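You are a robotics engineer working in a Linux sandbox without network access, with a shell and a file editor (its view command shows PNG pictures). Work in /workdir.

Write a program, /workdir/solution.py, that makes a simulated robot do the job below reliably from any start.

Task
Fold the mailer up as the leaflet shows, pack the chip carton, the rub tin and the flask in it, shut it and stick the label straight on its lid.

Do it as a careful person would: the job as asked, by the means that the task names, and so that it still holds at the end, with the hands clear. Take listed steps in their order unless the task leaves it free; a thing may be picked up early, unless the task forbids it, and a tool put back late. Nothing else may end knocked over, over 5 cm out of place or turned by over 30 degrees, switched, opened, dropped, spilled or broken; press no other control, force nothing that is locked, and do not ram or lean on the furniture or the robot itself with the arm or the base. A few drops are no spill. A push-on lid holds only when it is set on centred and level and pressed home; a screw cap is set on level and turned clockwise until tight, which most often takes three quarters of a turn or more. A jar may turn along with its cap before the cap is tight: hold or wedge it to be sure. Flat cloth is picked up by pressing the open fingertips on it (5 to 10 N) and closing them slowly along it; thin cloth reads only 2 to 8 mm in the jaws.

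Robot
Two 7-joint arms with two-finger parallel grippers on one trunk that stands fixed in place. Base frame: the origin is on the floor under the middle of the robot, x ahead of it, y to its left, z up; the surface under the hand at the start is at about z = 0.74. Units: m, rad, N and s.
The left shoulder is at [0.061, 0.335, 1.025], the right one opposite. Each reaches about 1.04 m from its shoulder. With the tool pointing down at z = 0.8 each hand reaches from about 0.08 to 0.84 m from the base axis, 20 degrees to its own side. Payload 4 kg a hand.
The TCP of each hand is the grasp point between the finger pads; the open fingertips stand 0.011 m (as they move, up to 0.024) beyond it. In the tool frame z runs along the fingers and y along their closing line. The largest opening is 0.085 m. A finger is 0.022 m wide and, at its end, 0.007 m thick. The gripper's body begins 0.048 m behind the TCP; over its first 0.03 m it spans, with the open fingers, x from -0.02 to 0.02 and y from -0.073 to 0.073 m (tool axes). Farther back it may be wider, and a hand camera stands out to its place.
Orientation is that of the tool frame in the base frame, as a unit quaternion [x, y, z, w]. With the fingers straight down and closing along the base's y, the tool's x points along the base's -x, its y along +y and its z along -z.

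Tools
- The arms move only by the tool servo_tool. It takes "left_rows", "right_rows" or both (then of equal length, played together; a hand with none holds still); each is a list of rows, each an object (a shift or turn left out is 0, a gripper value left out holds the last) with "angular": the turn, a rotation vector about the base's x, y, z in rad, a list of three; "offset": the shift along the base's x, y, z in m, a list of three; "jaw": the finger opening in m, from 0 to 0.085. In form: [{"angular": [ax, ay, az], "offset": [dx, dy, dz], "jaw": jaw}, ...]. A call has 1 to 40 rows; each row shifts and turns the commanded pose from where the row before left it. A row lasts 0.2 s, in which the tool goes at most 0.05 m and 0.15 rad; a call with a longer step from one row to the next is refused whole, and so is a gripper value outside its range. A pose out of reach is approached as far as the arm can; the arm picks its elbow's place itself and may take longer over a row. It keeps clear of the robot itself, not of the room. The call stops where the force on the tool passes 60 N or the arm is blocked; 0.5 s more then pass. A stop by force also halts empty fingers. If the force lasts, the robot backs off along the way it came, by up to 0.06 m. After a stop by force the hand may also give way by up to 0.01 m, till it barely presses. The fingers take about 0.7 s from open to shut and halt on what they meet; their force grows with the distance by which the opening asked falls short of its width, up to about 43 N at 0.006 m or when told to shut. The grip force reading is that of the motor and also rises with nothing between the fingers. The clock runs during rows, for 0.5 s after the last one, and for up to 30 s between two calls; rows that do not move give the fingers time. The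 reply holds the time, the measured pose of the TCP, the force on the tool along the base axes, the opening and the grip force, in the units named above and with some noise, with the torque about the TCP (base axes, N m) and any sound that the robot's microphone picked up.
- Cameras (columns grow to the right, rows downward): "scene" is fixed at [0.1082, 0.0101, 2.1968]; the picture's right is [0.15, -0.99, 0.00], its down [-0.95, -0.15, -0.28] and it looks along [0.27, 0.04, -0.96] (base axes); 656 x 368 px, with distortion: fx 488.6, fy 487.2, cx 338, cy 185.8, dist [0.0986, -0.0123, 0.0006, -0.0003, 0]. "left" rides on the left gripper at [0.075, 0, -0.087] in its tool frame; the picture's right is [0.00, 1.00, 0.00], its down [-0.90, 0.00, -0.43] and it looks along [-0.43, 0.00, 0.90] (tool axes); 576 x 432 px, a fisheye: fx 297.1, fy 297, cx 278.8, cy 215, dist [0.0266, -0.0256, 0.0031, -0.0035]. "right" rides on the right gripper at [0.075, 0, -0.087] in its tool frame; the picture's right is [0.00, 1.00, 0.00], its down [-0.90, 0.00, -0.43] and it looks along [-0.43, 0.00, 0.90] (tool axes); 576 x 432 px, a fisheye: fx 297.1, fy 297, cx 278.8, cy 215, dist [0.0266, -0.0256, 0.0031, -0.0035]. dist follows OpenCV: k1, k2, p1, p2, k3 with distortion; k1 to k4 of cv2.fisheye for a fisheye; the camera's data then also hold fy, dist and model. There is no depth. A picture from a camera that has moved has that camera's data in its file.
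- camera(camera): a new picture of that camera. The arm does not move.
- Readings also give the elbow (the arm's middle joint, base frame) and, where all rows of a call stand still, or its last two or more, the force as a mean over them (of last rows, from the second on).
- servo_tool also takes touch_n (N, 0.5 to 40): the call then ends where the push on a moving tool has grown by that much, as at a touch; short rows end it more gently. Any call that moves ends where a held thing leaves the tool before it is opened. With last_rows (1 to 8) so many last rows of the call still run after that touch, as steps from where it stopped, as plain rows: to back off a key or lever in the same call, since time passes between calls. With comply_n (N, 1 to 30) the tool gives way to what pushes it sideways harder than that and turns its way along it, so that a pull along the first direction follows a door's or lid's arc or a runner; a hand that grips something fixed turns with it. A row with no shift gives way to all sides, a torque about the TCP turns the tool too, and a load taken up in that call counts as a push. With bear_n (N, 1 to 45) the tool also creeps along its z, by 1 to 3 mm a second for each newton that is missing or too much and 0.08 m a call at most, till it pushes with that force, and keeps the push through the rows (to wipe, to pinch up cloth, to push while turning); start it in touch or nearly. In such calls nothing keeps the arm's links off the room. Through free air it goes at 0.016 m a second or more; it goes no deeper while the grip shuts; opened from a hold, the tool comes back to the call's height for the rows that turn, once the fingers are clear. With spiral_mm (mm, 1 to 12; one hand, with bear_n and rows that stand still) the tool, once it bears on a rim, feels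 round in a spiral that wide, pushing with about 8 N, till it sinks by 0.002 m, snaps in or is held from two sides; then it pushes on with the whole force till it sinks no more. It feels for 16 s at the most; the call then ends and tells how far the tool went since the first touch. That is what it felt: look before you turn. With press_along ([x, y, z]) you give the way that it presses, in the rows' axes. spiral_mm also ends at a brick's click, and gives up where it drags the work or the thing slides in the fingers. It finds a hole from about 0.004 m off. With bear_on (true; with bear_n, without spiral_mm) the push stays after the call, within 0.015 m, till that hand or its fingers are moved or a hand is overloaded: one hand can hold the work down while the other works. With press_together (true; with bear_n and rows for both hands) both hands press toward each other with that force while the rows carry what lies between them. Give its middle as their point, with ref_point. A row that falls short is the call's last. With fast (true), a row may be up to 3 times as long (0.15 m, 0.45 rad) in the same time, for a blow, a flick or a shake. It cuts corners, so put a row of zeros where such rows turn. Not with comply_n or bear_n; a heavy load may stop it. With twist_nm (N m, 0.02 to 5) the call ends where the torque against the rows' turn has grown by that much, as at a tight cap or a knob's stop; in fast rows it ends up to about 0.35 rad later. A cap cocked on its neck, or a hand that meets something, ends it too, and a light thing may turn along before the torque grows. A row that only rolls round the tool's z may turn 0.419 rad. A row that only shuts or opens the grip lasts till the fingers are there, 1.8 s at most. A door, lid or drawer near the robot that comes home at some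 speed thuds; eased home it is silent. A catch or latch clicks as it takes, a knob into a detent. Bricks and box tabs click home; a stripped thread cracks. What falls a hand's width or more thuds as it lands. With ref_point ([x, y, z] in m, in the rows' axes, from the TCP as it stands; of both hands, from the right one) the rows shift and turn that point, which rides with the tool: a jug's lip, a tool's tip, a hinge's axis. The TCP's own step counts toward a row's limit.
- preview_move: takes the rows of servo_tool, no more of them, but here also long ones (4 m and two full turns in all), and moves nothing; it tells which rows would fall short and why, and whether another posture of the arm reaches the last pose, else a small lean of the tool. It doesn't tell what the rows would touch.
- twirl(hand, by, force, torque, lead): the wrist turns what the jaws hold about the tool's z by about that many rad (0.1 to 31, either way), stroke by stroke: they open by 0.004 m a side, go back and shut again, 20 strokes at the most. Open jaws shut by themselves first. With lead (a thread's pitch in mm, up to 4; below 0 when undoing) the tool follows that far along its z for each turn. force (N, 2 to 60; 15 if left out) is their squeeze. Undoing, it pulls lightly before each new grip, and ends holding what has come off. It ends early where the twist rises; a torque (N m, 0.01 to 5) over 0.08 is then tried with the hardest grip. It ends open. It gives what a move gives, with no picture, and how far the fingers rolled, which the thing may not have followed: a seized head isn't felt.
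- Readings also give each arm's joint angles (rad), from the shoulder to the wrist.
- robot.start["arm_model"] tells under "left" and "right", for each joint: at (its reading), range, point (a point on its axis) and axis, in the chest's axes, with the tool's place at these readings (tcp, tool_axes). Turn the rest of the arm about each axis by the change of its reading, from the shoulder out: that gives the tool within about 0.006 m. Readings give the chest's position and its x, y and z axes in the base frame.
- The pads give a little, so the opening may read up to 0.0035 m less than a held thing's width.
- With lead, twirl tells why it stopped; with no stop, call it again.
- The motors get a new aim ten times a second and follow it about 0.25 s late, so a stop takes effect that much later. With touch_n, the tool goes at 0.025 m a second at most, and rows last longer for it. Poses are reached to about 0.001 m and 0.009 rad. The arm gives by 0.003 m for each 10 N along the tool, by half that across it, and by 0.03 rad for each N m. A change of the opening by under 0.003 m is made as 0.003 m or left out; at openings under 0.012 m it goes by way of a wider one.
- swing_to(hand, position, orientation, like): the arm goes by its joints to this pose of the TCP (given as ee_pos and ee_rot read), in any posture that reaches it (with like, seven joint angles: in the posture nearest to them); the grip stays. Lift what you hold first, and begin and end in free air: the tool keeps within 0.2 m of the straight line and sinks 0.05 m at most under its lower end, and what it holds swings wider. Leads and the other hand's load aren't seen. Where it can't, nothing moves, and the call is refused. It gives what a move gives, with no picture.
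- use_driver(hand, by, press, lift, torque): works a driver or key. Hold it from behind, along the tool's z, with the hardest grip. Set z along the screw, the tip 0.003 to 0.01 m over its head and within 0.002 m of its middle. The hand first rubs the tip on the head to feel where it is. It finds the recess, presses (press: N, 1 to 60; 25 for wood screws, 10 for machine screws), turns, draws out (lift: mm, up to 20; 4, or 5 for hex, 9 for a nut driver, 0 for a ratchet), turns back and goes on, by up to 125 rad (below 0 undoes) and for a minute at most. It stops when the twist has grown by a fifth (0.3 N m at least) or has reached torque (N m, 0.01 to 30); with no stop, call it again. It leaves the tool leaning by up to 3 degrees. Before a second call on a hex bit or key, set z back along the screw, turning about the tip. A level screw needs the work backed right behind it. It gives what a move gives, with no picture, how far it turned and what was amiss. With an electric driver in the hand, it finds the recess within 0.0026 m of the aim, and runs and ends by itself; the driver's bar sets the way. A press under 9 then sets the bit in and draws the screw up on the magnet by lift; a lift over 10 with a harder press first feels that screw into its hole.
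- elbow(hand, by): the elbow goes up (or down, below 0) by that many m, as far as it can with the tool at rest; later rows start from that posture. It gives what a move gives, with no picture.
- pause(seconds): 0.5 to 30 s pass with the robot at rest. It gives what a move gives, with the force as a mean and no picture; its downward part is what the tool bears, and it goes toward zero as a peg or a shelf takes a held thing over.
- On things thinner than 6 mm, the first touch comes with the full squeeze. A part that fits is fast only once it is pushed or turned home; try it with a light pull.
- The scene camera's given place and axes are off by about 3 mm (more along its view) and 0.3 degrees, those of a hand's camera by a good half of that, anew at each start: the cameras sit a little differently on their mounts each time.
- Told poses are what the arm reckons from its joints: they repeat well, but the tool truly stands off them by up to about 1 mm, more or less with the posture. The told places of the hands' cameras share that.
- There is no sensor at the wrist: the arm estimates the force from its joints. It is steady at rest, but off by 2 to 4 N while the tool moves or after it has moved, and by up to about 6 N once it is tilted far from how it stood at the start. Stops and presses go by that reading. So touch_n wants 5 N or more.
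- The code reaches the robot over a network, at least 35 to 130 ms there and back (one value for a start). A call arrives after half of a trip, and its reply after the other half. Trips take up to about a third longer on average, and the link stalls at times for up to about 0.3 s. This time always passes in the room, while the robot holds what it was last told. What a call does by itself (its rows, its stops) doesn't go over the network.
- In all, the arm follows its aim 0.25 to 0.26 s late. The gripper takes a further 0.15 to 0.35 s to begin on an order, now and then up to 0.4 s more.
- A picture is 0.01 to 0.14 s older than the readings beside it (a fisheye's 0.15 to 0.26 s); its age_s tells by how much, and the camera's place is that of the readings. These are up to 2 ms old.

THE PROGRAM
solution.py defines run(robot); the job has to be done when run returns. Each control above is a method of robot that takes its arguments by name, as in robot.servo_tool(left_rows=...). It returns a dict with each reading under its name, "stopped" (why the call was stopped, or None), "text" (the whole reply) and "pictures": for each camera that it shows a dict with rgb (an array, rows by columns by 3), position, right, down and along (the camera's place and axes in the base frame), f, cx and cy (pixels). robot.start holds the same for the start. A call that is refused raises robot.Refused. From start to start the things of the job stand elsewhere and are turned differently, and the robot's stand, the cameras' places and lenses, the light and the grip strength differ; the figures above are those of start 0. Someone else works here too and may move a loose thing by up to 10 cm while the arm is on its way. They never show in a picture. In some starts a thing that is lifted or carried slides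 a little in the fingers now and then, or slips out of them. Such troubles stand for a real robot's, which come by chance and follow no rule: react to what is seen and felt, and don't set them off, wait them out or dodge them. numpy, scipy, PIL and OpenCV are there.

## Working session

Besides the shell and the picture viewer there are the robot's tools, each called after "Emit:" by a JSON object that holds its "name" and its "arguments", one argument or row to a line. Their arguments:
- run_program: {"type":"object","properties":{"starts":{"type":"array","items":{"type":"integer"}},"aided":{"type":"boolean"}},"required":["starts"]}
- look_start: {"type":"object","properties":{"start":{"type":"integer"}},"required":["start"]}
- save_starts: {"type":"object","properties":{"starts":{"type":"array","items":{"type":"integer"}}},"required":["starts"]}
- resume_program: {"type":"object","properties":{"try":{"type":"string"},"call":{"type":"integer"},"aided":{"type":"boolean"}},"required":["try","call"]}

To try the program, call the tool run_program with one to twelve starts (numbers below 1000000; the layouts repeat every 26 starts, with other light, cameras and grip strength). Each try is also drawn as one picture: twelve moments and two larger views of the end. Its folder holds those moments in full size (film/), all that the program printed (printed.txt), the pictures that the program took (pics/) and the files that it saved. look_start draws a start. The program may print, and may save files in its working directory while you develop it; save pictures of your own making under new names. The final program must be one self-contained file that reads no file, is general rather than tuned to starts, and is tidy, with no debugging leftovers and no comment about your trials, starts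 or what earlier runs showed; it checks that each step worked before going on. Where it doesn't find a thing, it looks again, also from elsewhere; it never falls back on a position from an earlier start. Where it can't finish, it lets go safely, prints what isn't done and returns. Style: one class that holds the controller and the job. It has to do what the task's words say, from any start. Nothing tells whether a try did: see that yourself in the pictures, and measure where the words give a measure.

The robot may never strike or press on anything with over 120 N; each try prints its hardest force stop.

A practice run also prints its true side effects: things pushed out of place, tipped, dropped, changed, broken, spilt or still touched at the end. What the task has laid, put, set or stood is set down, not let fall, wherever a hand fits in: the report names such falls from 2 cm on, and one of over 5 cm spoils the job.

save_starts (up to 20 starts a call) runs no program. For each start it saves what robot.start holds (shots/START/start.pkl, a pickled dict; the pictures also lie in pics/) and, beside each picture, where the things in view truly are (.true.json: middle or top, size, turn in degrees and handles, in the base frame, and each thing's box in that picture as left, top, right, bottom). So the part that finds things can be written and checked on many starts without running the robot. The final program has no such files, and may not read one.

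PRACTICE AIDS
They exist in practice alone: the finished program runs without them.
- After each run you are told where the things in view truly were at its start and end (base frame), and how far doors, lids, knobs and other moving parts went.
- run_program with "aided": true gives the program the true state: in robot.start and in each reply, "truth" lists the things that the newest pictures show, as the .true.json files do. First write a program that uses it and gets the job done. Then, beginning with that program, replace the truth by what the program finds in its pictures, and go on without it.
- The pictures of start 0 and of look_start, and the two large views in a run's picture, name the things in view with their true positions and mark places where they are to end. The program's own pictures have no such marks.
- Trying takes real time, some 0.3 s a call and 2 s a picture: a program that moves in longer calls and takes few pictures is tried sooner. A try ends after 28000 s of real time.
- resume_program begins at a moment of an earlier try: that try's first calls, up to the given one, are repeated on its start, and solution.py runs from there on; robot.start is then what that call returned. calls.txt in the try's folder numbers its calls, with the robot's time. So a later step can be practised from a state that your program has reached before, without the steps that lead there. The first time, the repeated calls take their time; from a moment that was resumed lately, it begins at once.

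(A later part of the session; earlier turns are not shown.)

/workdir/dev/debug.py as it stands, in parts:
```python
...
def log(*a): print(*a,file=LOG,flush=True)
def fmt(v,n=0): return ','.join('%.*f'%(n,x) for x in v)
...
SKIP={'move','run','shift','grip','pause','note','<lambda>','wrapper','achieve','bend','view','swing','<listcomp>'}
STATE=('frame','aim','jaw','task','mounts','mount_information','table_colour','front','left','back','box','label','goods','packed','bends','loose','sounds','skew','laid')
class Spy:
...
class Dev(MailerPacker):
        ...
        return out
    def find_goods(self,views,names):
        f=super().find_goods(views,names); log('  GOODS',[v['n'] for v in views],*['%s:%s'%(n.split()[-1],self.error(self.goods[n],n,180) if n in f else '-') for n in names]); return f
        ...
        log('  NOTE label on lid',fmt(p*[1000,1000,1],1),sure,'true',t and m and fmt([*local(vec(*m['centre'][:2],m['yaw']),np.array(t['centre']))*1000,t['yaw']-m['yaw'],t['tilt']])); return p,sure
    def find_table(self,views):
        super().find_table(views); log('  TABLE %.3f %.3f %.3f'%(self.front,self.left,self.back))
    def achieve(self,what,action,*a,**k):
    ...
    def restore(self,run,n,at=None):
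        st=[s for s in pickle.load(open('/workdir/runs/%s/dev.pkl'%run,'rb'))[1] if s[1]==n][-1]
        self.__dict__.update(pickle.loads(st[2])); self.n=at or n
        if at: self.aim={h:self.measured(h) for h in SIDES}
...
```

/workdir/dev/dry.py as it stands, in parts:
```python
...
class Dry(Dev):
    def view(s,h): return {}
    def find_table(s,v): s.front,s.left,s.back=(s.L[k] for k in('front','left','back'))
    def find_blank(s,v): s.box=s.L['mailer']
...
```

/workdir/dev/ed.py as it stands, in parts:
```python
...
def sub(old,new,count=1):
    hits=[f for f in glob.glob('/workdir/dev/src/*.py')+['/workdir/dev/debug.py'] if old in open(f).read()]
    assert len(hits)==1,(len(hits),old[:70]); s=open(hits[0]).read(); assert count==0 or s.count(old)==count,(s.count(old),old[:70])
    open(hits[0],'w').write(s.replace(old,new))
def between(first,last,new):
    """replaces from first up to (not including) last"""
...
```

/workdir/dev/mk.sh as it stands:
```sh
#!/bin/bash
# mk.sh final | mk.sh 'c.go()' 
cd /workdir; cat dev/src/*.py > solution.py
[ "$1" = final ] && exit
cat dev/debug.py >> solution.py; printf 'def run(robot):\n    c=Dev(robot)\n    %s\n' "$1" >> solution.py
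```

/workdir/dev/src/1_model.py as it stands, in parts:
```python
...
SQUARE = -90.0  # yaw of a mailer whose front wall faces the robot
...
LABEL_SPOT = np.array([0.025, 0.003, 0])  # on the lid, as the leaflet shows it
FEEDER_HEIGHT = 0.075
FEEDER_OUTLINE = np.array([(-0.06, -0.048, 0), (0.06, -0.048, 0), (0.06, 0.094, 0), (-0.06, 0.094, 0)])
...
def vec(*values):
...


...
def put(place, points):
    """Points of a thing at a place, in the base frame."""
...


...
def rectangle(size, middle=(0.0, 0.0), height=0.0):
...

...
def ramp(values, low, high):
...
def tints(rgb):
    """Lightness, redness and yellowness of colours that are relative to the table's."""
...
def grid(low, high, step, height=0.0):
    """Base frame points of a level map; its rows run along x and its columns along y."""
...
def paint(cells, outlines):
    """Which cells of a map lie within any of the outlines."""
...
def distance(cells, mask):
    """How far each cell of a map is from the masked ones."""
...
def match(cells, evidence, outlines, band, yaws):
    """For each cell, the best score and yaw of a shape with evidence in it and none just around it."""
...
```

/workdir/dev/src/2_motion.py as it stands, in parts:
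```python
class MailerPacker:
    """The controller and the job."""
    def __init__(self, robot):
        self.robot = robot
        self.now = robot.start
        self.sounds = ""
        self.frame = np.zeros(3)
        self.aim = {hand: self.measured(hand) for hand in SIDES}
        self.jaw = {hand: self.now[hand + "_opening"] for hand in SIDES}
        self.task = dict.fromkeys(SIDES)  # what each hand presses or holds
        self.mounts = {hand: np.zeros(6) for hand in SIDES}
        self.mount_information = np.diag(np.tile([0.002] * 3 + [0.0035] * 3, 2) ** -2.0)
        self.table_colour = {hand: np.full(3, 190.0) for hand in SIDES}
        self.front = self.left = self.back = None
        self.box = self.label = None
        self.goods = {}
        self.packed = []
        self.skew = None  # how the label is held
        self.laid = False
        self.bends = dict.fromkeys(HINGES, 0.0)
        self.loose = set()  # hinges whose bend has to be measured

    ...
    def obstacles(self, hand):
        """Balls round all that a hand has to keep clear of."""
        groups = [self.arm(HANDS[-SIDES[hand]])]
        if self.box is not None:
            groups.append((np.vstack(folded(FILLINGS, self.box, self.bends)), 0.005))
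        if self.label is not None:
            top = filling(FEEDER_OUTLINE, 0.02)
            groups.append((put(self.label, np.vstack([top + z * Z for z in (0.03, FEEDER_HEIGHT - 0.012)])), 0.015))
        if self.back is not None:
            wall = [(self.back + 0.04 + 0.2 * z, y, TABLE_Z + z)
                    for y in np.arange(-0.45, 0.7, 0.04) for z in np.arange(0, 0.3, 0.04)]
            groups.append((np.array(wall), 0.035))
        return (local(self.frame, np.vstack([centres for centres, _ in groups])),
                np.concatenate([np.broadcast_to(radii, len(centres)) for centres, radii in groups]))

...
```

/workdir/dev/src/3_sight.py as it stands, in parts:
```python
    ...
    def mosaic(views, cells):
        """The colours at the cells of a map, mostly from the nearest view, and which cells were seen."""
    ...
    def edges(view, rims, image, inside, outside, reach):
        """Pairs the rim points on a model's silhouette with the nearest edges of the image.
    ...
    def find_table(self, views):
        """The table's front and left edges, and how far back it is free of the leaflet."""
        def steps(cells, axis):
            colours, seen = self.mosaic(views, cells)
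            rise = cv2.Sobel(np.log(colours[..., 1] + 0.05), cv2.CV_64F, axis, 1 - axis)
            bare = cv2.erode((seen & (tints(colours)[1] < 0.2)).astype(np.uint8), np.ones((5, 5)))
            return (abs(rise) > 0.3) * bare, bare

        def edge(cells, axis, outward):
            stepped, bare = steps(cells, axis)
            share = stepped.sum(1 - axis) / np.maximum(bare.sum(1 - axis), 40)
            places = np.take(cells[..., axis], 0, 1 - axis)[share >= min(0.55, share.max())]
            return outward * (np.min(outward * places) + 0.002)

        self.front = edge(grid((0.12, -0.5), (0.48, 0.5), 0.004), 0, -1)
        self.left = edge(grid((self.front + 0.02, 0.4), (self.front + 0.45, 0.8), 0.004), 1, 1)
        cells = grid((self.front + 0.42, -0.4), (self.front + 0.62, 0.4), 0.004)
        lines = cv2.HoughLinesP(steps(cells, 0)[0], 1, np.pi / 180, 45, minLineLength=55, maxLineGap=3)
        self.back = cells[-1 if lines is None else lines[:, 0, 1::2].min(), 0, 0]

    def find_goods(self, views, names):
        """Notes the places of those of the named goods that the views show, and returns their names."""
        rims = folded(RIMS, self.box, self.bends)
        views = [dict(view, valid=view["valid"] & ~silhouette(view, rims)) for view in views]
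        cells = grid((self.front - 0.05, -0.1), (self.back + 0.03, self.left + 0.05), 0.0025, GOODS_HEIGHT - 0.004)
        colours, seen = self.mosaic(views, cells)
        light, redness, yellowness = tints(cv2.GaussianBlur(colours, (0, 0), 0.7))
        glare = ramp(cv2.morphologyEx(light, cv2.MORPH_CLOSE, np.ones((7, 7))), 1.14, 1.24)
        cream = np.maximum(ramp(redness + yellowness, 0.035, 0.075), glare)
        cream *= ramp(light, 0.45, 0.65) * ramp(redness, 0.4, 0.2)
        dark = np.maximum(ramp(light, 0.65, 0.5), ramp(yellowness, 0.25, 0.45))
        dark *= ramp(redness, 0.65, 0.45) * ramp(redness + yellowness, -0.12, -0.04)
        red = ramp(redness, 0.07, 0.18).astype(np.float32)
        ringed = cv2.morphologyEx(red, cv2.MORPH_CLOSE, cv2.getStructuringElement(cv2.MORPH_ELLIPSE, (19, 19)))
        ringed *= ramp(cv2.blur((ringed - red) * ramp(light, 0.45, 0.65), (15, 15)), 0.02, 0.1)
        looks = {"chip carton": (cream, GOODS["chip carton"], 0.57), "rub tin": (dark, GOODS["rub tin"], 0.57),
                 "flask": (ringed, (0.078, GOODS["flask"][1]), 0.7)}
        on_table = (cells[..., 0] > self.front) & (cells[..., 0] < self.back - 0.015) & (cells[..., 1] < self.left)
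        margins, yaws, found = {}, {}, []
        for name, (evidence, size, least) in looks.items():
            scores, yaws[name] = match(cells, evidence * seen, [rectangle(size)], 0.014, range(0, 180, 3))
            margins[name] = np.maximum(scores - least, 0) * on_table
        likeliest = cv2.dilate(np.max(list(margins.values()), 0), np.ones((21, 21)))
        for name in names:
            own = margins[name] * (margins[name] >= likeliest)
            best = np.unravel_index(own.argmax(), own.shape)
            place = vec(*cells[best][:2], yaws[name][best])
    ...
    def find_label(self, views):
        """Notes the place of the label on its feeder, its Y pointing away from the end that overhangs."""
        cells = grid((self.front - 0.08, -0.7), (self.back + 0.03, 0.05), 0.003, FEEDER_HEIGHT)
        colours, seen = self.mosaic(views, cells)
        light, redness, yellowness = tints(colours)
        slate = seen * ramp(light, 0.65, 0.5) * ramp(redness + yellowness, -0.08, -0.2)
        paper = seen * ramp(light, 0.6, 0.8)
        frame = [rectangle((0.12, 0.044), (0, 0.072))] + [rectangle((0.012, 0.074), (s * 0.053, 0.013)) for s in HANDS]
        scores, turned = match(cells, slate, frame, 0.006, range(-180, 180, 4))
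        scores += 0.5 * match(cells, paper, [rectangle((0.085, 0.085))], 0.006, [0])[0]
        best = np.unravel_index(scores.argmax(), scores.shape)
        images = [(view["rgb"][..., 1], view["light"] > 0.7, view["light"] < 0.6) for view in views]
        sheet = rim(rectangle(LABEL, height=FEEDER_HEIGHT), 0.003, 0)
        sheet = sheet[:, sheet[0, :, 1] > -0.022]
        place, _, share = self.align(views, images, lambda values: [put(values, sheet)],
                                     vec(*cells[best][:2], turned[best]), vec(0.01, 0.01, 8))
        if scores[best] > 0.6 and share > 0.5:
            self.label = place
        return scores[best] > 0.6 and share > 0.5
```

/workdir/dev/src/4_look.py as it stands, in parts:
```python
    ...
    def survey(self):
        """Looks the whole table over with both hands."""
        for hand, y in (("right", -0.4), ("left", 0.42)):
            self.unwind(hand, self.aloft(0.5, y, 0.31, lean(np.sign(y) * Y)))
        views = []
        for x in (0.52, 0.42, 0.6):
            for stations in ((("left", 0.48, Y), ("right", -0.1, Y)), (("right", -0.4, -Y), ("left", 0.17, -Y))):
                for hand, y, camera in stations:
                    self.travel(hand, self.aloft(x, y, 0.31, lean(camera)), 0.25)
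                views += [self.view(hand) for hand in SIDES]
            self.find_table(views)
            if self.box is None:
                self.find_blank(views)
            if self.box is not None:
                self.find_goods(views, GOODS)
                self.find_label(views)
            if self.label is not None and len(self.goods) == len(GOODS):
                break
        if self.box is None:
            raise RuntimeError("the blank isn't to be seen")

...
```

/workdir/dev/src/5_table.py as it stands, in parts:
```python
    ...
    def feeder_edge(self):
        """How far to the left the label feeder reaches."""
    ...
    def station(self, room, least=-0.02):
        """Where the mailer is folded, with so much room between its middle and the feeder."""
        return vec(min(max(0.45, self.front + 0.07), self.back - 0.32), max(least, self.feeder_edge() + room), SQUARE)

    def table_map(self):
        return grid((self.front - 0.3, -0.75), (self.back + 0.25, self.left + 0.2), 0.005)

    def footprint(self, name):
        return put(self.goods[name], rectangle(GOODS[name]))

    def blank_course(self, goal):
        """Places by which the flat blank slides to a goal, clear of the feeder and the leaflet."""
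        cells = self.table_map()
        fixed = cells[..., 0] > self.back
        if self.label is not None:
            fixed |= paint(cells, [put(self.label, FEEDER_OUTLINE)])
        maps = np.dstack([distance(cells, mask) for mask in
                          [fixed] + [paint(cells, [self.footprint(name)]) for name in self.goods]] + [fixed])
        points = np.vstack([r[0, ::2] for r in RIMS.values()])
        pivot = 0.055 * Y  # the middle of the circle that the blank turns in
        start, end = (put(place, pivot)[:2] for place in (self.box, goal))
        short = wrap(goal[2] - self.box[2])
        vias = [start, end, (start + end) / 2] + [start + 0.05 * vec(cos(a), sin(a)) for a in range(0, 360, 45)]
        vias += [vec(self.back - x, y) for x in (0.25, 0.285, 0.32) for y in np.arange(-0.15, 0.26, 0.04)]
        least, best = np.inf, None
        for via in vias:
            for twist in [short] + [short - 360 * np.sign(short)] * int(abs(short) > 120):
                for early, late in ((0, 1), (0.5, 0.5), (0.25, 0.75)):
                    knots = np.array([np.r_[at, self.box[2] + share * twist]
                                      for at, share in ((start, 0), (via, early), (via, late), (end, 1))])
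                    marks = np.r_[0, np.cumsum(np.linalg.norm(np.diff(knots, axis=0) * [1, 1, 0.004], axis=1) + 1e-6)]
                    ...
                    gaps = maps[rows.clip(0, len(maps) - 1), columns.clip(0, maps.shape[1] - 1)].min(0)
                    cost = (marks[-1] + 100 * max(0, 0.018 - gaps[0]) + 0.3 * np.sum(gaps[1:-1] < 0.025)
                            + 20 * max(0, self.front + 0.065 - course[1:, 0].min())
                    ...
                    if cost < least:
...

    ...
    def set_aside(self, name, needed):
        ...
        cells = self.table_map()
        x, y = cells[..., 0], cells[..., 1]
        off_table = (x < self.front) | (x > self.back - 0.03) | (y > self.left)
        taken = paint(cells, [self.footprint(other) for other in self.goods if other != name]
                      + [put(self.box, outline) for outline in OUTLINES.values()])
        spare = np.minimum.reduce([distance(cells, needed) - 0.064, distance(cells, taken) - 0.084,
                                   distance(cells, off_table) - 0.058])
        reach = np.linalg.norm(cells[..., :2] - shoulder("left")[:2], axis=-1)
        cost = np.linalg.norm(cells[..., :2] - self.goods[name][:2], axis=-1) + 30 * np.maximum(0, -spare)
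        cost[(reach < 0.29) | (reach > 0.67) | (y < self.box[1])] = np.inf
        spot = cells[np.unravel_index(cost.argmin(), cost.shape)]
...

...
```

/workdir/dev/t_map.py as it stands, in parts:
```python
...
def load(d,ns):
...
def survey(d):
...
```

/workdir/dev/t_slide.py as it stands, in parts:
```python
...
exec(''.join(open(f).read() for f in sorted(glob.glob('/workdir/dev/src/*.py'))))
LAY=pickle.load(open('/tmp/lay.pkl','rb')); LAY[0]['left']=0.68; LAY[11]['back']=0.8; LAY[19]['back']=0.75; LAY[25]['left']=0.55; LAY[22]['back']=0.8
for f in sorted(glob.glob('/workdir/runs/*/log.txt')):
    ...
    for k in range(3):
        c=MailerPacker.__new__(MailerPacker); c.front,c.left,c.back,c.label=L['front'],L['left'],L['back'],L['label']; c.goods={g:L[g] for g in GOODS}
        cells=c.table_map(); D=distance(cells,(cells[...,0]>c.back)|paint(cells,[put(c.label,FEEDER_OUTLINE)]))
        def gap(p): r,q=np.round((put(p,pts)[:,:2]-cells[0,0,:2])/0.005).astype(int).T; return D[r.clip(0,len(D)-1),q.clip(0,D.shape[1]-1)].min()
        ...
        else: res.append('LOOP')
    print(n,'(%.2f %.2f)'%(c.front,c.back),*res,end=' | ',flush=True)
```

View /workdir/pics/m.png

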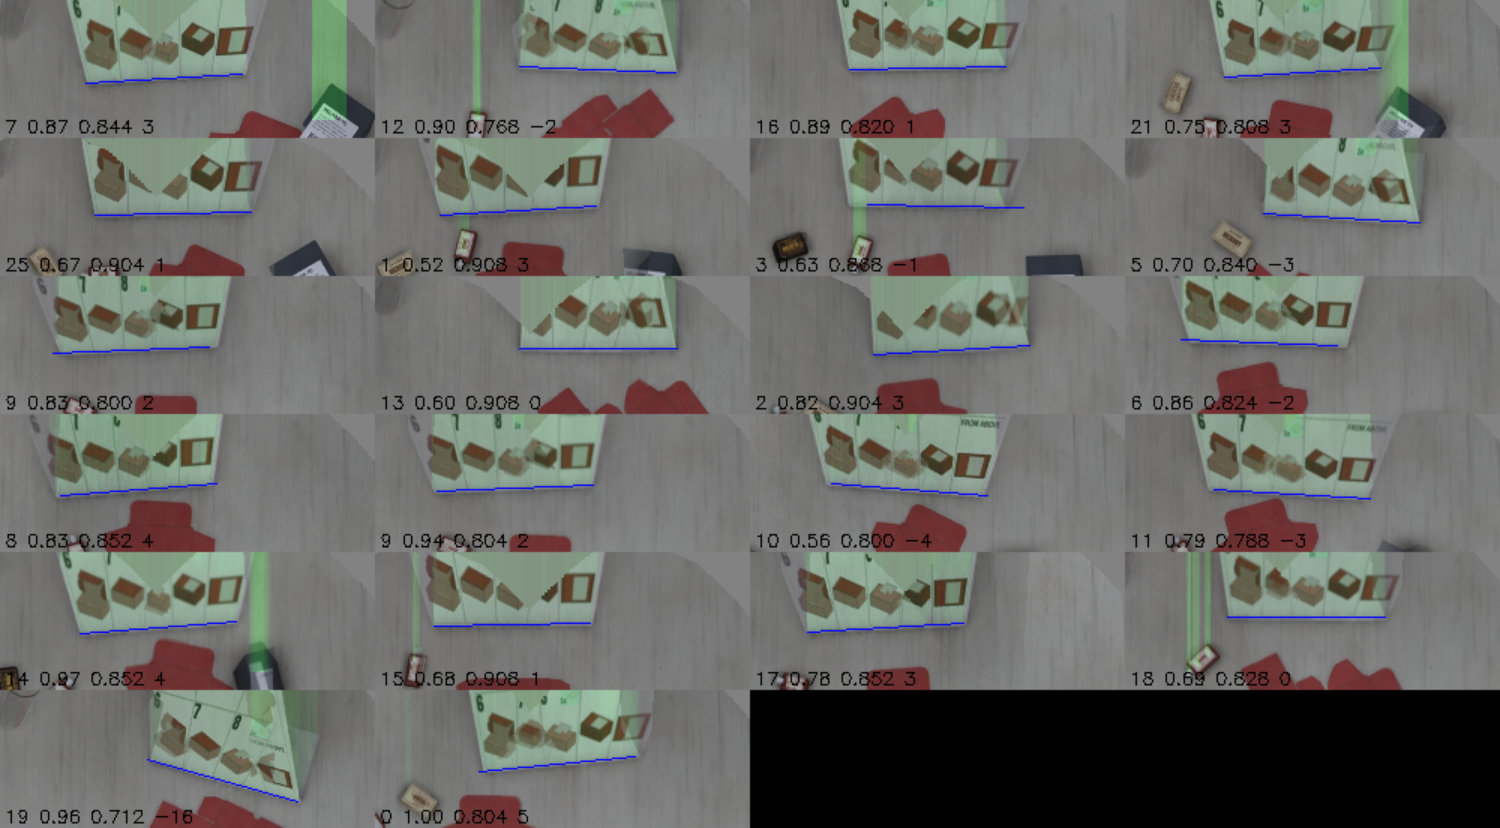

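```bash
cd /workdir/dev; python - <<'E'
from ed import *
sub('''        """The table's front and left edges, and how far back it is free of the leaflet."""
        def steps(cells, axis):
            colours, seen = self.mosaic(views, cells)
            rise = cv2.Sobel(np.log(colours[..., 1] + 0.05), cv2.CV_64F, axis, 1 - axis)
            bare = cv2.erode((seen & (tints(colours)[1] < 0.2)).astype(np.uint8), np.ones((5, 5)))
            return (abs(rise) > 0.3) * bare, bare

        def edge(cells, axis, outward):
            stepped, bare = steps(cells, axis)
            share = stepped.sum(1 - axis) / np.maximum(bare.sum(1 - axis), 40)
''','''        """Notes the table's front and left edges."""
        def edge(cells, axis, outward):
            colours, seen = self.mosaic(views, cells)
            rise = cv2.Sobel(np.log(colours[..., 1] + 0.05), cv2.CV_64F, axis, 1 - axis)
            bare = cv2.erode((seen & (tints(colours)[1] < 0.2)).astype(np.uint8), np.ones((5, 5)))
            share = ((abs(rise) > 0.3) * bare).sum(1 - axis) / np.maximum(bare.sum(1 - axis), 40)
''')
between('''        cells = grid((self.front + 0.42, -0.4)''','''    def find_goods''','''
    def find_leaflet(self, views):
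        """Notes the ends of the leaflet's foot, before which the table is free."""
        cells = grid((self.front + 0.38, -0.55), (self.front + 0.72, 0.45), 0.004)
        colours, seen = self.mosaic(views, cells)
        light, _, yellowness = tints(colours)
        paper = seen * np.maximum(ramp(yellowness, -0.02, -0.07) * ramp(light, 0.6, 0.8), ramp(light, 1.1, 1.25))
        onset = cv2.Sobel(np.maximum.accumulate(cv2.erode(paper, np.ones((2, 2))), 0), cv2.CV_64F, 0, 1)
        scores, yaws = match(cells, onset, [rectangle((0.008, LEAFLET_WIDTH))], 0.008, range(-25, 26))
        best = np.unravel_index(scores.argmax(), scores.shape)
        place = (*cells[best][:2], yaws[best]) if scores[best] > 0.2 else (cells[-1, 0, 0], 0, 0)
        self.foot = put(place, np.outer([-0.5, 0.5], LEAFLET_WIDTH * Y))

    def back(self, y):
        """How far back the table is free."""
        return np.interp(y, self.foot[:, 1], self.foot[:, 0]) - 0.012

''')
sub("self.front = self.left = self.back = None","self.front = self.left = self.foot = None")
sub("if self.back is not None:","if self.foot is not None:")
sub("wall = [(self.back + 0.04","wall = [(self.back(y) + 0.04")
sub("(self.back + 0.03, self.left + 0.05), 0.0025","(self.front + 0.58, self.left + 0.05), 0.0025")
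sub('''on_table = (cells[..., 0] > self.front) & (cells[..., 0] < self.back - 0.015) & (cells[..., 1] < self.left)
''','''on_table = self.on_table(cells, 0.015)
''')
sub("(self.back + 0.03, 0.05), 0.003","(self.foot[0, 0] + 0.02, 0.05), 0.003")
sub('''        return vec(min(max(0.45, self.front + 0.07), self.back - 0.32), max(least, self.feeder_edge() + room), SQUARE)
''','''        y = max(-0.02, self.feeder_edge() + 0.29)
        return vec(min(max(0.45, self.front + 0.07), self.back(y + vec(-0.08, 0.08)).min() - 0.32), y, SQUARE)
''')
sub("(self.back + 0.25, self.left + 0.2)","(self.front + 0.78, self.left + 0.2)")
sub("fixed = cells[..., 0] > self.back","fixed = cells[..., 0] > self.back(cells[..., 1])")
sub("[fixed] + [paint(cells, [self.footprint(name)]) for name in self.goods]] + [fixed])","[fixed] + [paint(cells, [self.footprint(name)]) for name in self.goods]])")
sub("gaps[1:-1] < 0.025","gaps[1:] < 0.025")
sub("vec(self.back - x, y)","vec(self.back(y) - x, y)")
sub('''        x, y = cells[..., 0], cells[..., 1]
        off_table = (x < self.front) | (x > self.back - 0.03) | (y > self.left)
''','')
sub("distance(cells, off_table) - 0.058","distance(cells, ~self.on_table(cells, 0.03)) - 0.058")
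sub("(y < self.box[1])]","(cells[..., 1] < self.box[1])]")
sub('''    def footprint(self''','''    def on_table(self, cells, margin):
        """Which cells of a map lie on the table, by a margin before the leaflet."""
        x, y = cells[..., 0], cells[..., 1]
        return (x > self.front) & (x < self.back(y) - margin) & (y < self.left)

    def footprint(self''')
sub('''            self.find_table(views)
''','''            self.find_table(views)
            self.find_leaflet(views)
''')
sub("FEEDER_HEIGHT = 0.075","LEAFLET_WIDTH = 0.42\nFEEDER_HEIGHT = 0.075")
E
grep -n "station(" src/*.py t_slide.py; cat src/7_label.py
```

```text
src/5_table.py:8:    def station(self, room, least=-0.02):
src/5_table.py:82:        goal = self.station(0.29)
src/5_table.py:102:        off = self.box - self.station(0.29)
src/6_fold.py:213:        holder, place = HANDS[-s], self.station(0.4 if s > 0 else 0.29)
t_slide.py:20:            course=c.blank_course(c.station(0.29)); runs=np.cumprod(c.cageable(course),1).sum(1)

    # The label. It is pinched by its near right corner; skew is how far from the right the fingers come.

    def label_grip(self, place, skew, height, pitch, ahead=0.0, back=0.0, jaw=0.0):
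        """The pose of a hand that holds that corner raised, while the rest of the label lies at a place."""
        along = turn(Z, skew) @ Y
        axes = tool(along * cos(pitch) - Z * sin(pitch), np.cross(Z, along))
        tip = vec(0.028, -0.029 - 0.011 * sin(skew), height) + ahead * along - back * axes[:, 2]
        return local(self.frame, put(place, tip)), turn(Z, place[2] - self.frame[2]) @ axes, jaw

    def peel_path(self, skew):
        return ([self.label_grip(self.label, skew, FEEDER_HEIGHT, 8, back=back, jaw=0.024) for back in (0.04, 0)]
                + [self.label_grip(self.label, skew, FEEDER_HEIGHT + height, pitch, ahead)
                   for height, pitch, ahead in ((0, 8, 0), (0.01, 20, 0.001), (0.025, 35, 0.005), (0.045, 35, 0.015),
                                                (0.07, 35, 0.03), (0.12, 35, 0.03))])

    def lay_path(self, skew, place):
        return [self.label_grip(place, skew, LID_HEIGHT + height, 35, ahead)
                for height, ahead in ((0.12, 0.03), (0.07, 0.03), (0.045, 0.015), (0.03, 0.008), (0.019, 0.004))]

    def label_spot(self):
        return np.r_[put(self.box, LABEL_SPOT)[:2], self.box[2]]

    def take_label(self):
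        """Peels the label off its feeder with the right hand, while the left one keeps it in view."""
        def onward(skew):
            peel, lay = self.peel_path(skew), self.lay_path(skew, self.label_spot())
            twist = rotvec(lay[0][1] @ peel[-1][1].T)
            across = [(peel[-1][0] + t * (lay[0][0] - peel[-1][0]),
                       Rotation.from_rotvec(t * twist).as_matrix() @ peel[-1][1], 0.0) for t in np.linspace(0, 1, 9)]
            return peel + across + lay + [self.label_grip(self.label_spot(), skew, LID_HEIGHT + 0.019, 35, back=0.06)] * 2

        x, y = (0.5, -0.35) if self.label is None else self.label[:2]
        self.post("left")
        if not self.search("right", [(np.clip(x, 0.38, 0.6), y - 0.02, -Y), (0.45, -0.4, -Y), (0.55, -0.25, X)],
                           self.find_label):
            raise RuntimeError("the label isn't to be seen")
        place, plans = self.label, {}
        for skew in (45, 60, 75, 30, 90):
            plans[skew] = self.plan("right", self.peel_path(skew)[0], 0.14, onward(skew))[0]
            if plans[skew] < 0.02:
                break
        self.skew = min(plans, key=plans.get)
        path = self.peel_path(self.skew)
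        self.travel("right", path[0], 0.14, onward(self.skew))
        self.travel("left", self.aloft(min(place[0], 0.5), place[1] + 0.28, 0.26, lean(Y, 0, 35)), 0.2)
        if self.find_label([self.view("left")]) and self.moved(place, self.label):
            raise RuntimeError("the label has been moved")
        self.label = place
        self.run("right", path[1:2], 0.06)
        self.run("right", path[2:3], 0.03)
        self.grip("right", 0.0)
        self.task["right"] = "label"
        self.run("right", path[3:], 0.03)

    def label_on_lid(self, held):
        """The label's place in the mailer's frame, by those edges that lie flat, and whether it is sure."""
        def model(values):
            return [put(box, put(values, sheet) - TABLE_Z * Z)]

        self.travel("left", (vec(-0.07, 0.005, 0.15), lean(X, -25), OPEN), 0.14)
        views = [self.view("left")]
        box, _, share, _ = self.fit_mailer(views, self.box, self.bends, {})
        box = box if share > 0.5 else self.box
        sheet = rim(rectangle(LABEL, height=LID_HEIGHT), 0.003, 0)
        if held:
            sheet = sheet[:, (sheet[0] - vec(0.028, -0.037, 0)) @ turn(Z, self.skew) @ Y > 0.045]
        images = [(-view["redness"], (view["redness"] < 0.2) & (view["light"] > 0.5), view["redness"] > 0.35)
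                  for view in views]
        fits = [self.align(views, images, model, LABEL_SPOT + vec(u, v, 0), vec(0.02, 0.02, 10))
                for u in (0, -0.009, 0.009, 0.018) for v in (0, -0.009, -0.018, 0.006)]
        place, doubt, share = max(fits, key=lambda fit: fit[2])
        self.box = box
        return place, share > 0.6 and max(doubt[:2]) < 0.002 and doubt[2] < 1.5

    def lay_label(self):
        """Lowers the label on the lid, sets it straight, pins it there and lets go of its corner."""
        self.look("left")
        aim = self.label_spot()
        path = self.lay_path(self.skew, aim)
        self.travel("left", (vec(-0.07, 0.005, 0.15), lean(X, -25), OPEN), 0.14)
        self.watch("left")
        self.run("right", path[:1], 0.1, spin=0.5)
        self.run("right", path[1:], 0.04)
        for _ in range(5):
            place, sure = self.label_on_lid(held=True)
            off = place - LABEL_SPOT if sure else vec(0, 0.008, 0)
            if max(abs(off[:2])) < 0.0025 and abs(off[2]) < 1:
                break
            aim = aim - turn(Z, self.box[2]) @ off
            self.run("right", self.lay_path(self.skew, aim)[-1:], 0.02, spin=0.2)
        pin = LABEL_SPOT + vec(-0.02, 0.025, LID_HEIGHT)
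        self.run("left", [(pin + 0.015 * Z, lean(X, -15), 0.0)], 0.1)
        self.shift("left", -0.022 * Z, 0.01, touch=6)
        self.shift("left", -0.004 * Z, 0.02)
        self.task.update(left="press", right=None)
        self.grip("right", 0.014)
        self.run("right", [self.label_grip(aim, self.skew, LID_HEIGHT + 0.019, 35, back=0.06, jaw=0.014)], 0.02)
        self.let_go("left")
        self.laid = True

    def smooth_label(self):
        """Dabs the label down all over, from its far edge to its near one."""
        def height(v):
            self.travel("left", (vec(place[0], v, LID_HEIGHT + 0.008), axes, 0.0), LID_HEIGHT + 0.01)
            self.shift("left", -0.016 * Z, 0.005, touch=6)
            return self.tip("left")[2]

        self.post("right")
        place, sure = self.label_on_lid(held=False)
        place, axes = place if sure else LABEL_SPOT, lean(X)
        ends = place[1] + vec(0.03, -0.03)
        plane = np.polyfit(ends, [height(v) for v in ends], 1)
        self.shift("left", 0.008 * Z)
        path = []
        for row, v in enumerate(np.linspace(0.042, -0.042, 7)):
            for u in np.linspace(-0.038, 0.038, 5)[::(-1) ** row]:
                spot = put(place, vec(u, v, 0))[:2]
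                path += [(np.r_[spot, np.polyval(plane, spot[1]) + rise], axes, 0.0)
                         for rise in (0.006, 0.006, -0.0035, -0.0035, -0.0035, 0.006, 0.006)]
        self.run("left", path, 0.1)
        self.shift("left", 0.05 * Z)

    def stick_label(self):
        self.achieve("take the label", self.take_label, lambda: self.task["right"] == "label", tries=4)
        self.achieve("lay the label on the lid", self.lay_label, lambda: self.laid)
        self.smooth_label()
        place, sure = self.label_on_lid(held=False)
        for hand in SIDES:
            self.post(hand)
        if not sure or abs(place[2]) > 5:
            raise RuntimeError("the label isn't seen to lie straight")
```

```bash
cd /workdir/dev; python - <<'E'
from ed import *
sub("def station(self, room, least=-0.02):","def station(self, room):")
sub("y = max(-0.02, self.feeder_edge() + 0.29)","y = max(-0.02, self.feeder_edge() + room)")
s=open('debug.py').read()
s=s.replace("'left','back','box'","'left','foot','box'").replace("""    def find_table(self,views):
        super().find_table(views); log('  TABLE %.3f %.3f %.3f'%(self.front,self.left,self.back))""","""    def find_leaflet(self,views):
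        super().find_leaflet(views); log('  TABLE %.3f %.3f %.3f'%(self.front,self.left,self.back(0)),fmt(self.foot[:,:2].ravel(),3))""")
s=s.replace("self.__dict__.update(pickle.loads(st[2]));","D=pickle.loads(st[2]); b=D.pop('back',None); self.__dict__.update(D); self.foot=self.foot if b is None else np.array([[b+0.012,-0.3,0],[b+0.012,0.3,0]]);")
open('debug.py','w').write(s)
s=open('dry.py').read()
s=s.replace("def find_table(s,v): s.front,s.left,s.back=(s.L[k] for k in('front','left','back'))","def find_table(s,v): s.front,s.left=(s.L[k] for k in('front','left'))\n    def find_leaflet(s,v): s.foot=s.L['foot']")
s=s.replace("LAY=pickle.load(open('/tmp/lay.pkl','rb')); LAY[0]['left']=0.68; LAY[11]['back']=0.8; LAY[19]['back']=0.75; LAY[25]['left']=0.55; LAY[22]['back']=0.8","LAY=pickle.load(open('/workdir/dev/lay2.pkl','rb'))")
open('dry.py','w').write(s)
s=open('t_slide.py').read()
a=s.index("LAY=pickle"); b=s.index("rng=")
s=s[:a]+"LAY=pickle.load(open('/workdir/dev/lay2.pkl','rb'))\n"+s[b:]
s=s.replace("c.front,c.left,c.back,c.label=L['front'],L['left'],L['back'],L['label']","c.front,c.left,c.foot,c.label=L['front'],L['left'],L['foot'],L['label']").replace("cells[...,0]>c.back)","cells[...,0]>c.back(cells[...,1]))").replace("(c.front,c.back)","(c.front,c.back(0))")
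open('t_slide.py','w').write(s)
E
cat > mklay.py <<'E'
from t_map import *
LAY=pickle.load(open('/tmp/lay.pkl','rb')); LAY[0]['left']=0.68; LAY[25]['left']=0.55; LAY[22]['back']=0.8
for n,L in (LAY.items() if isinstance(LAY,dict) else enumerate(LAY)): L['foot']=np.array([[L['back']+0.012,-0.2,0],[L['back']+0.012,0.2,0]])
for d in sorted(glob.glob('/workdir/runs/06[5-9]*')+glob.glob('/workdir/runs/07*')):
    try: V,(f,l,b)=survey(d)
    except Exception: continue
    c=MailerPacker.__new__(MailerPacker); c.find_table(V); c.find_leaflet(V); n=int(d.split('start')[1])%26
    LAY[n].update(front=c.front,left=c.left,foot=c.foot); print(n,'%.3f %.3f'%(c.front-f,c.left-l),np.round(c.foot[:,:2].ravel(),2),end=' | ')
pickle.dump(LAY,open('lay2.pkl','wb'))
E
python mklay.py; sed -n 78,322p src/6_fold.py
```

```text
7 0.000 0.000 [ 0.86 -0.2   0.84  0.22] | 12 0.000 0.000 [ 0.76 -0.32  0.78  0.1 ] | 16 0.000 0.000 [ 0.83 -0.24  0.82  0.18] | 21 0.000 0.000 [ 0.82 -0.24  0.8   0.18] | 25 0.000 0.000 [ 0.91 -0.22  0.9   0.2 ] | 1 0.000 0.000 [ 0.92 -0.17  0.9   0.25] | 3 0.000 0.000 [ 0.87 -0.24  0.87  0.18] | 5 0.000 0.000 [ 0.83 -0.34  0.85  0.08] | 9 0.000 0.000 [ 0.81 -0.14  0.79  0.28] | 13 0.000 0.000 [ 0.91 -0.36  0.91  0.06] | 2 0.000 0.000 [ 0.91 -0.28  0.89  0.14] | 6 0.000 0.000 [ 0.81 -0.15  0.83  0.27] | 8 0.000 0.000 [ 0.86 -0.11  0.84  0.31] | 9 0.000 0.000 [ 0.81 -0.13  0.79  0.29] | 10 0.000 0.000 [ 0.79 -0.17  0.82  0.25] | 11 0.000 0.000 [ 0.78 -0.19  0.8   0.23] | 14 0.000 0.000 [ 0.86 -0.17  0.84  0.25] | 15 0.000 0.000 [ 0.91 -0.13  0.91  0.29] | 17 0.000 0.000 [ 0.86 -0.1   0.84  0.32] | 18 0.000 0.000 [ 0.83 -0.25  0.83  0.17] | 19 0.000 0.000 [ 0.65 -0.35  0.77  0.05] | 0 0.000 0.000 [ 0.82 -0.26  0.79  0.16] |     def hold_base(self, s):
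        self.press(HANDS[s], vec(s * 0.03, 0.035, 0), lean(-Y, 0, 12), vec(0, 4, 32))

    def hold_side(self, s):
        self.press(HANDS[s], vec(s * 0.195, 0, 0), lean(s * X, s * 10), vec(0, -3, 34), top=0.06)

    def front_side(self):
        """The side whose hand has room to work between the mailer and the robot."""
        return 1 if self.box[1] > 0.05 else -1

    def crease_front(self):
        def axes(angle):
            return lean(-s * X, 0, np.interp(angle, [20, 90], [-25, -10]))

        s = self.front_side()
        hand, hinge = HANDS[s], vec(s * 0.015, -0.059, CARD / 2)
        path = [(self.against(hinge, -Y, Z, a, 0.0708, 0.012, axes(a)), axes(a), 0.0) for a in span(10, 105)]
        self.post(hand)
        self.hold_base(-s)
        self.prise(hand, vec(s * 0.025, -0.059, 0), -Y, 0.0703, lean(-s * X, 0, -3), 13, path)
        self.run(hand, [(path[0][0] - 0.012 * Y, *path[0][1:])] + path, 0.08)
        self.run(hand, path[:4:-1], 0.1)
        self.shift(hand, vec(0, -0.02, 0.05))
        self.let_go(HANDS[-s])

    def crease_back(self):
        """Raises the back wall, with the lid on it, by its left ear."""
        hand, level = "left", tool(X * cos(28) - Y * sin(28), Y)
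        hinge, corner = vec(-0.095, 0.088, CARD / 2), vec(-0.095, 0.059, CARD / 2)

        def ear(angle):
            return -X * cos(angle) + Z * sin(angle)

        def fork(angle, depth, jaw=0.03):
            edge = hinge + 0.054 * ear(angle) - CARD / 2 * ear(angle + 90)
            return edge - depth * ear(55) + jaw / 2 * ear(145), turn(Y, 55) @ level, jaw

        def stroke(wall, bend):
            rotation = turn(X, wall) @ turn(Y, bend)
            return corner + rotation @ turn(Y, -55) @ (fork(55, 0.028, CARD)[0] - corner), rotation @ level, 0.0

        tip, axes, jaw = fork(16, 0.003)
        raising = [stroke(a, np.interp(a, [20, 85], [55, 0])) for a in range(5, 126, 5)]
        self.post(hand)
        self.hold_base(1)
        self.prise(hand, vec(-0.095, 0.092, 0), -X, 0.054, lean(Y, -3, 0), 9, raising)
        self.travel(hand, (tip - 0.012 * X + 0.03 * Z, axes, jaw), 0)
        self.run(hand, [(tip - 0.012 * X, axes, jaw)]
                 + [fork(16 + 39 * t, 0.003 + 0.025 * t) for t in np.linspace(0, 1, 7)], 0.06)
        self.run(hand, [(*fork(55, 0.028, CARD)[:2], 0.0)], 0.03)
        self.task[hand] = "ear"
        self.hold_side(1)
        self.run(hand, raising, 0.08, spin=0.6)
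        self.pause(2)
        self.run(hand, [stroke(a, 0) for a in range(120, 64, -5)], 0.06, spin=0.6)
        self.let_go(hand)
        self.let_go("right")

    def stand_back(self):
        def axes(angle):
            return lean(X, *np.interp(angle, [90, 135], [1, 0]) * vec(-30, 25))

        hinge, first = vec(0.01, 0.059, CARD / 2), min(65, self.bends["back wall"] + 5)
        tip, start, jaw = self.shove(hinge, Y, 0.06, axes, first, first)[0]
        self.post("left")
        self.hold_side(1)
        self.travel("left", (tip + 0.06 * Y - 0.2 * X, start, jaw), 0.1, self.shove(hinge, Y, 0.06, axes, first, 160))
        self.shift("left", 0.2 * X)
        self.overfold("left", hinge, Y, axes, first)
        tip, end, jaw = self.here("left")
        self.run("left", [(tip + 0.03 * Y, end, jaw), (tip + 0.03 * Y - 0.24 * X, end, jaw)])
        self.let_go("right")

    def stand_front(self):
        def axes(angle):
            return lean(-s * X, s * 10, np.interp(angle, [50, 90, 130], [-20, -15, -10]))

        s = self.front_side()
        hand, hinge = HANDS[s], vec(-s * 0.02, -0.059, CARD / 2)
        path = self.shove(hinge, -Y, 0.06, axes, 35, 160)
        self.post(hand)
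        self.hold_side(-s)
        self.travel(hand, (path[0][0] - 0.02 * Y, *path[0][1:]), 0.1, path)
        self.overfold(hand, hinge, -Y, axes, 35)
        self.shift(hand, 0.06 * Z)
        self.let_go(HANDS[-s])

    # Holding and moving the mailer by its front wall

    def take_handle(self, hand):
        s = SIDES[hand]
        if self.task[hand] == "wall":
            return
        self.let_go(HANDS[-s])
        self.look(hand)
        tip, axes = vec(s * 0.05, -0.0605, 0.044), lean(s * X, s * 20, -2)
        self.travel(hand, (tip - 0.045 * axes[:, 2] - 0.003 * Y, axes, 0.045), 0.13, [(tip, axes, 0.0)])
        self.watch(HANDS[-s])
        self.run(hand, [(tip - 0.003 * Y, axes, 0.045)], 0.1)
        self.run(hand, [(tip, axes, 0.02)], 0.03)
        self.grip(hand, 0.0)
        self.task[hand] = "wall"

    def carry(self, hand, place):
        """Takes the mailer by its front wall and draws it to a place."""
        self.take_handle(hand)
        if self.moved(self.box, place):
            tip, axes, jaw = self.here(hand)
            goal = local(self.frame, put(place, tip)), turn(Z, place[2] - self.frame[2]) @ axes, jaw
            other = HANDS[-SIDES[hand]]
            if (place[1] - self.box[1]) * SIDES[other] < 0:
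                self.box = place
                self.post(other)
                self.box = self.frame
            self.run(hand, [(tip + 0.002 * Z, axes, jaw), (goal[0] + 0.002 * Z, *goal[1:]), goal], 0.1)
            self.box = self.frame = place

    # The ears and the side walls

    def ear_path(self, s, wall, first, last):
        path = []
        for angle in span(first, last, 8):
            if wall == "back":
                hinge, inward = vec(s * 0.095, 0.059, np.interp(angle, [60, 110], [0.015, 0.03])), -Y
                axes = lean(s * X, s * np.interp(angle, [0, 30, 60, 95, 130, 160], [40, 42, 45, 32, 15, 5]),
                            np.interp(angle, [-5, 25, 55, 90, 130, 160], [12, -3, -20, -21, -22, -23]))
            else:
                hinge, inward = vec(s * 0.095, -0.059, 0.036), Y
                axes = lean(-Y, s * np.interp(angle, [0, 90, 160], [5, 8, 5]),
                            np.interp(angle, [0, 45, 130, 160], [-8, 0, 6, 8]))
            path.append((self.against(hinge, s * X, inward, angle, 0.054, 0.013, axes), axes, 0.0))
        return path

    def steady(self, s):
        """Has the other hand hold the mailer where side s can be folded, and measures it there."""
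        holder, place = HANDS[-s], self.station(0.4 if s > 0 else 0.29)
        if self.task[holder] != "wall":
            self.carry(holder, place)
            self.look(HANDS[s])

    def fold_ears(self, s):
        hand = HANDS[s]
        self.steady(s)
        for wall, top, lead_in in (("back", 0.12, [vec(0.06 * s, 0.02, 0.03), 0.02 * Y]), ("front", 0.1, [-0.01 * Y])):
            path = self.ear_path(s, wall, -55, 158)
            path = [(path[0][0] + offset, *path[0][1:]) for offset in lead_in] + path
            self.travel(hand, path[0], top, path)
            self.run(hand, path[1:], 0.09)
            self.pause(4)
            self.run(hand, self.ear_path(s, wall, 158, 75), 0.1)
            self.shift(hand, 0.07 * Z)

    def roll_path(self, s, first, last):
        """Rolls a side over: one finger leads the inner wall round and the other backs the outer wall."""
        def direction(angle):
            return s * X * cos(angle) + Z * sin(angle)

        path = []
        for angle in span(first, last, 5):
            outer = np.interp(angle, [0, 20, 60, 115], [0, 8, 35, 90])
            top = np.interp(angle, [0, 20, 60, 115, 180, 254], [0, 10, 17, 20, 52, 86])
            hinge = vec(s * 0.0983, 0, CARD / 2) + 0.071 * direction(outer) + 0.0069 * direction(outer + top)
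            tilt = np.interp(angle, [60, 110, 165, 205, 250], [30, 38, 38, 10, -11])
            axes = lean(-Y, s * tilt, -6)
            reach = np.interp(angle, [20, 60, 130, 175, 215, 250], [0.048, 0.042, 0.042, 0.051, 0.054, 0.051])
            sense = np.sign(axes[0, 1] * s)
            outward = sense * axes[:, 1]
            pad = self.against(hinge, s * X, Z, angle, 0.0683, 0.0683 - reach, axes, FINGER * [1, -sense, 1])
            backing = np.interp(angle, [90, 160, 195], [0.25, 0.104, 0.1008]) - 0.037 * sin(min(tilt, 0))
            jaw = min((backing - s * pad[0]) / (s * outward[0]), 0.074 * ramp(angle, 50, 110))
            path.append((pad + outward * jaw / 2, axes, jaw))
        return path

    def lift_side(self, s):
        """Starts the folds of a flat side by pressing on its end and rolling it up."""
        def pose(angle, depth=None, height=0.0):
            if depth is None:
                depth = np.interp(angle, [0, 8, 18, 45], [0.003, 0.005, 0.01, 0.022])
            tilt = np.interp(angle, [3, 14], [2, 30])
            end = vec(s * 0.0983, 0, CARD / 2 + height) + (0.1462 - depth) * vec(s * cos(angle), 0, sin(angle))
            beyond = np.interp(angle, [5, 20], [0.0021, 0.004])
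            return (end + 0.006 * vec(s * cos(tilt), 0, -sin(tilt)) - beyond * vec(s * sin(tilt), 0, cos(tilt)),
                    lean(-Y, s * tilt, -6), 0.0)

        hand = HANDS[s]
        self.travel(hand, pose(0, -0.007, 0.006), 0.1, [pose(a) for a in (0, 10, 20, 45)] + self.roll_path(s, 20, 250))
        self.run(hand, [pose(0, -0.007), pose(0)], 0.03)
        self.run(hand, [pose(a) for a in span(1, 14, 1.5)], 0.04)
        self.run(hand, [pose(a) for a in span(16, 28, 3)], 0.06)
        self.run(hand, [pose(a) for a in span(30, 45, 3)], 0.06)
        self.run(hand, [pose(a) for a in span(42, 22, 5)] + [pose(22, -0.02)], 0.08)

    def roll_side(self, s):
        """Rolls a side over the ears, or catches one that has sprung back, and squeezes it flat."""
        def backing(point, tilt, gap, jaw):
            axes = lean(-Y, s * tilt, -6)
            return point - axes[:, 1] * np.sign(axes[0, 1] * s) * gap / 2, axes, jaw

        def clamp(tilt, gap, jaw):
            return backing(vec(s * 0.0998, 0, 0.059) + 0.037 * lean(-Y, s * tilt, -6)[:, 2], tilt, gap, jaw)

        hand = HANDS[s]
        self.steady(s)
        outer, top, inner = (self.bends[f"{hand} {panel}"] for panel in ("outer wall", "wall top", "inner wall"))
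        if outer + top + inner > 95:
            self.travel(hand, backing(vec(s * 0.25, 0, 0.04), 38, OPEN, OPEN), 0.15, self.roll_path(s, 195, 250))
            self.run(hand, [backing(vec(s * 0.106, 0, 0.045), 38, OPEN, OPEN)] + self.roll_path(s, 195, 215), 0.05)
        else:
            if 0.075 * (sin(outer) + sin(outer + top + inner)) < 0.025:
                self.lift_side(s)
            tip, axes, jaw = self.roll_path(s, 20, 20)[0]
            self.travel(hand, (tip + vec(s * 0.024, 0, 0.01), axes, jaw), 0.06, self.roll_path(s, 20, 250))
            self.run(hand, [(vec(s * u, 0, 0.0055), axes, jaw) for u in (0.262, 0.238)], 0.05)
            self.run(hand, self.roll_path(s, 20, 135), 0.1)
            self.run(hand, self.roll_path(s, 135, 175), 0.04)
            self.run(hand, self.roll_path(s, 175, 215), 0.04)
        self.sounds = ""
        self.run(hand, self.roll_path(s, 215, 250), 0.04)
        self.run(hand, [clamp(7 * t - 11, 0.033 - 0.015 * t, 0.031 - 0.019 * t) for t in np.linspace(0, 1, 7)], 0.03)
        self.run(hand, [clamp(4 * t - 4, 0.018 - 0.008 * t, 0.012 - 0.012 * t) for t in np.linspace(0, 1, 5)], 0.03)
        if not 0.006 < self.now[hand + "_opening"] < 0.018:
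            raise RuntimeError(f"the {hand} side isn't between the fingers")
        self.seat_side(s)

    def seat_side(self, s):
        """With the fingers lightly astride a rolled side, presses its top with the palm until the tabs click."""
        hand, axes = HANDS[s], lean(-Y, 0, -22)
        for jaw in (0.0095, 0.0085, 0.0075):
            self.grip(hand, 0.016)
            self.run(hand, [(vec(s * 0.094, 0.028, z), axes, 0.016) for z in (0.023, 0.018)], 0.04)
            self.grip(hand, jaw)
            for _ in range(12):
                if "click" in self.sounds or self.force(hand)[2] > 42:
                    break
                self.shift(hand, -0.004 * Z, 0.02)
            self.pause(1 if "click" in self.sounds else 4)
            self.run(hand, [(self.tip(hand) + 0.002 * Z, axes, jaw)], 0.04)
            if "click" in self.sounds:
                break
        self.grip(hand, 0.025)
        self.shift(hand, 0.09 * Z)

    # The lid

    @staticmethod
```

```bash
cd /workdir/dev; export OMP_NUM_THREADS=1; nproc; ./mk.sh 'c.go(0,9)'; (timeout 500 python t_slide.py 1 19 12 0 10 11 > /tmp/s1.txt & timeout 500 python dry.py 0 9 19 12 > /tmp/s2.txt 2>&1; wait); cat /tmp/s1.txt; echo; cat /tmp/s2.txt
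```

```text
1
19 (0.23 0.74) 2/16 3/18 2/18 | 12 (0.23 0.76) 2/11 2/11 2/11 | 0 (0.28 0.79) 1/25 1/25 1/25 | 10 (0.28 0.79) 1/25 1/35 1/35 | 11 (0.28 0.78) 1/14 1/22 1/22 | 
Trying to roll the left side over: the left side isn't between the fingers
Trying to roll the right side over: the right side isn't between the fingers
19 1074s cpu27 slides 3 aside 2 skew 60 swings 15 
Trying to roll the left side over: the left side isn't between the fingers
Trying to roll the right side over: the right side isn't between the fingers
12 1070s cpu26 slides 3 aside 3 skew 60 swings 10 
```

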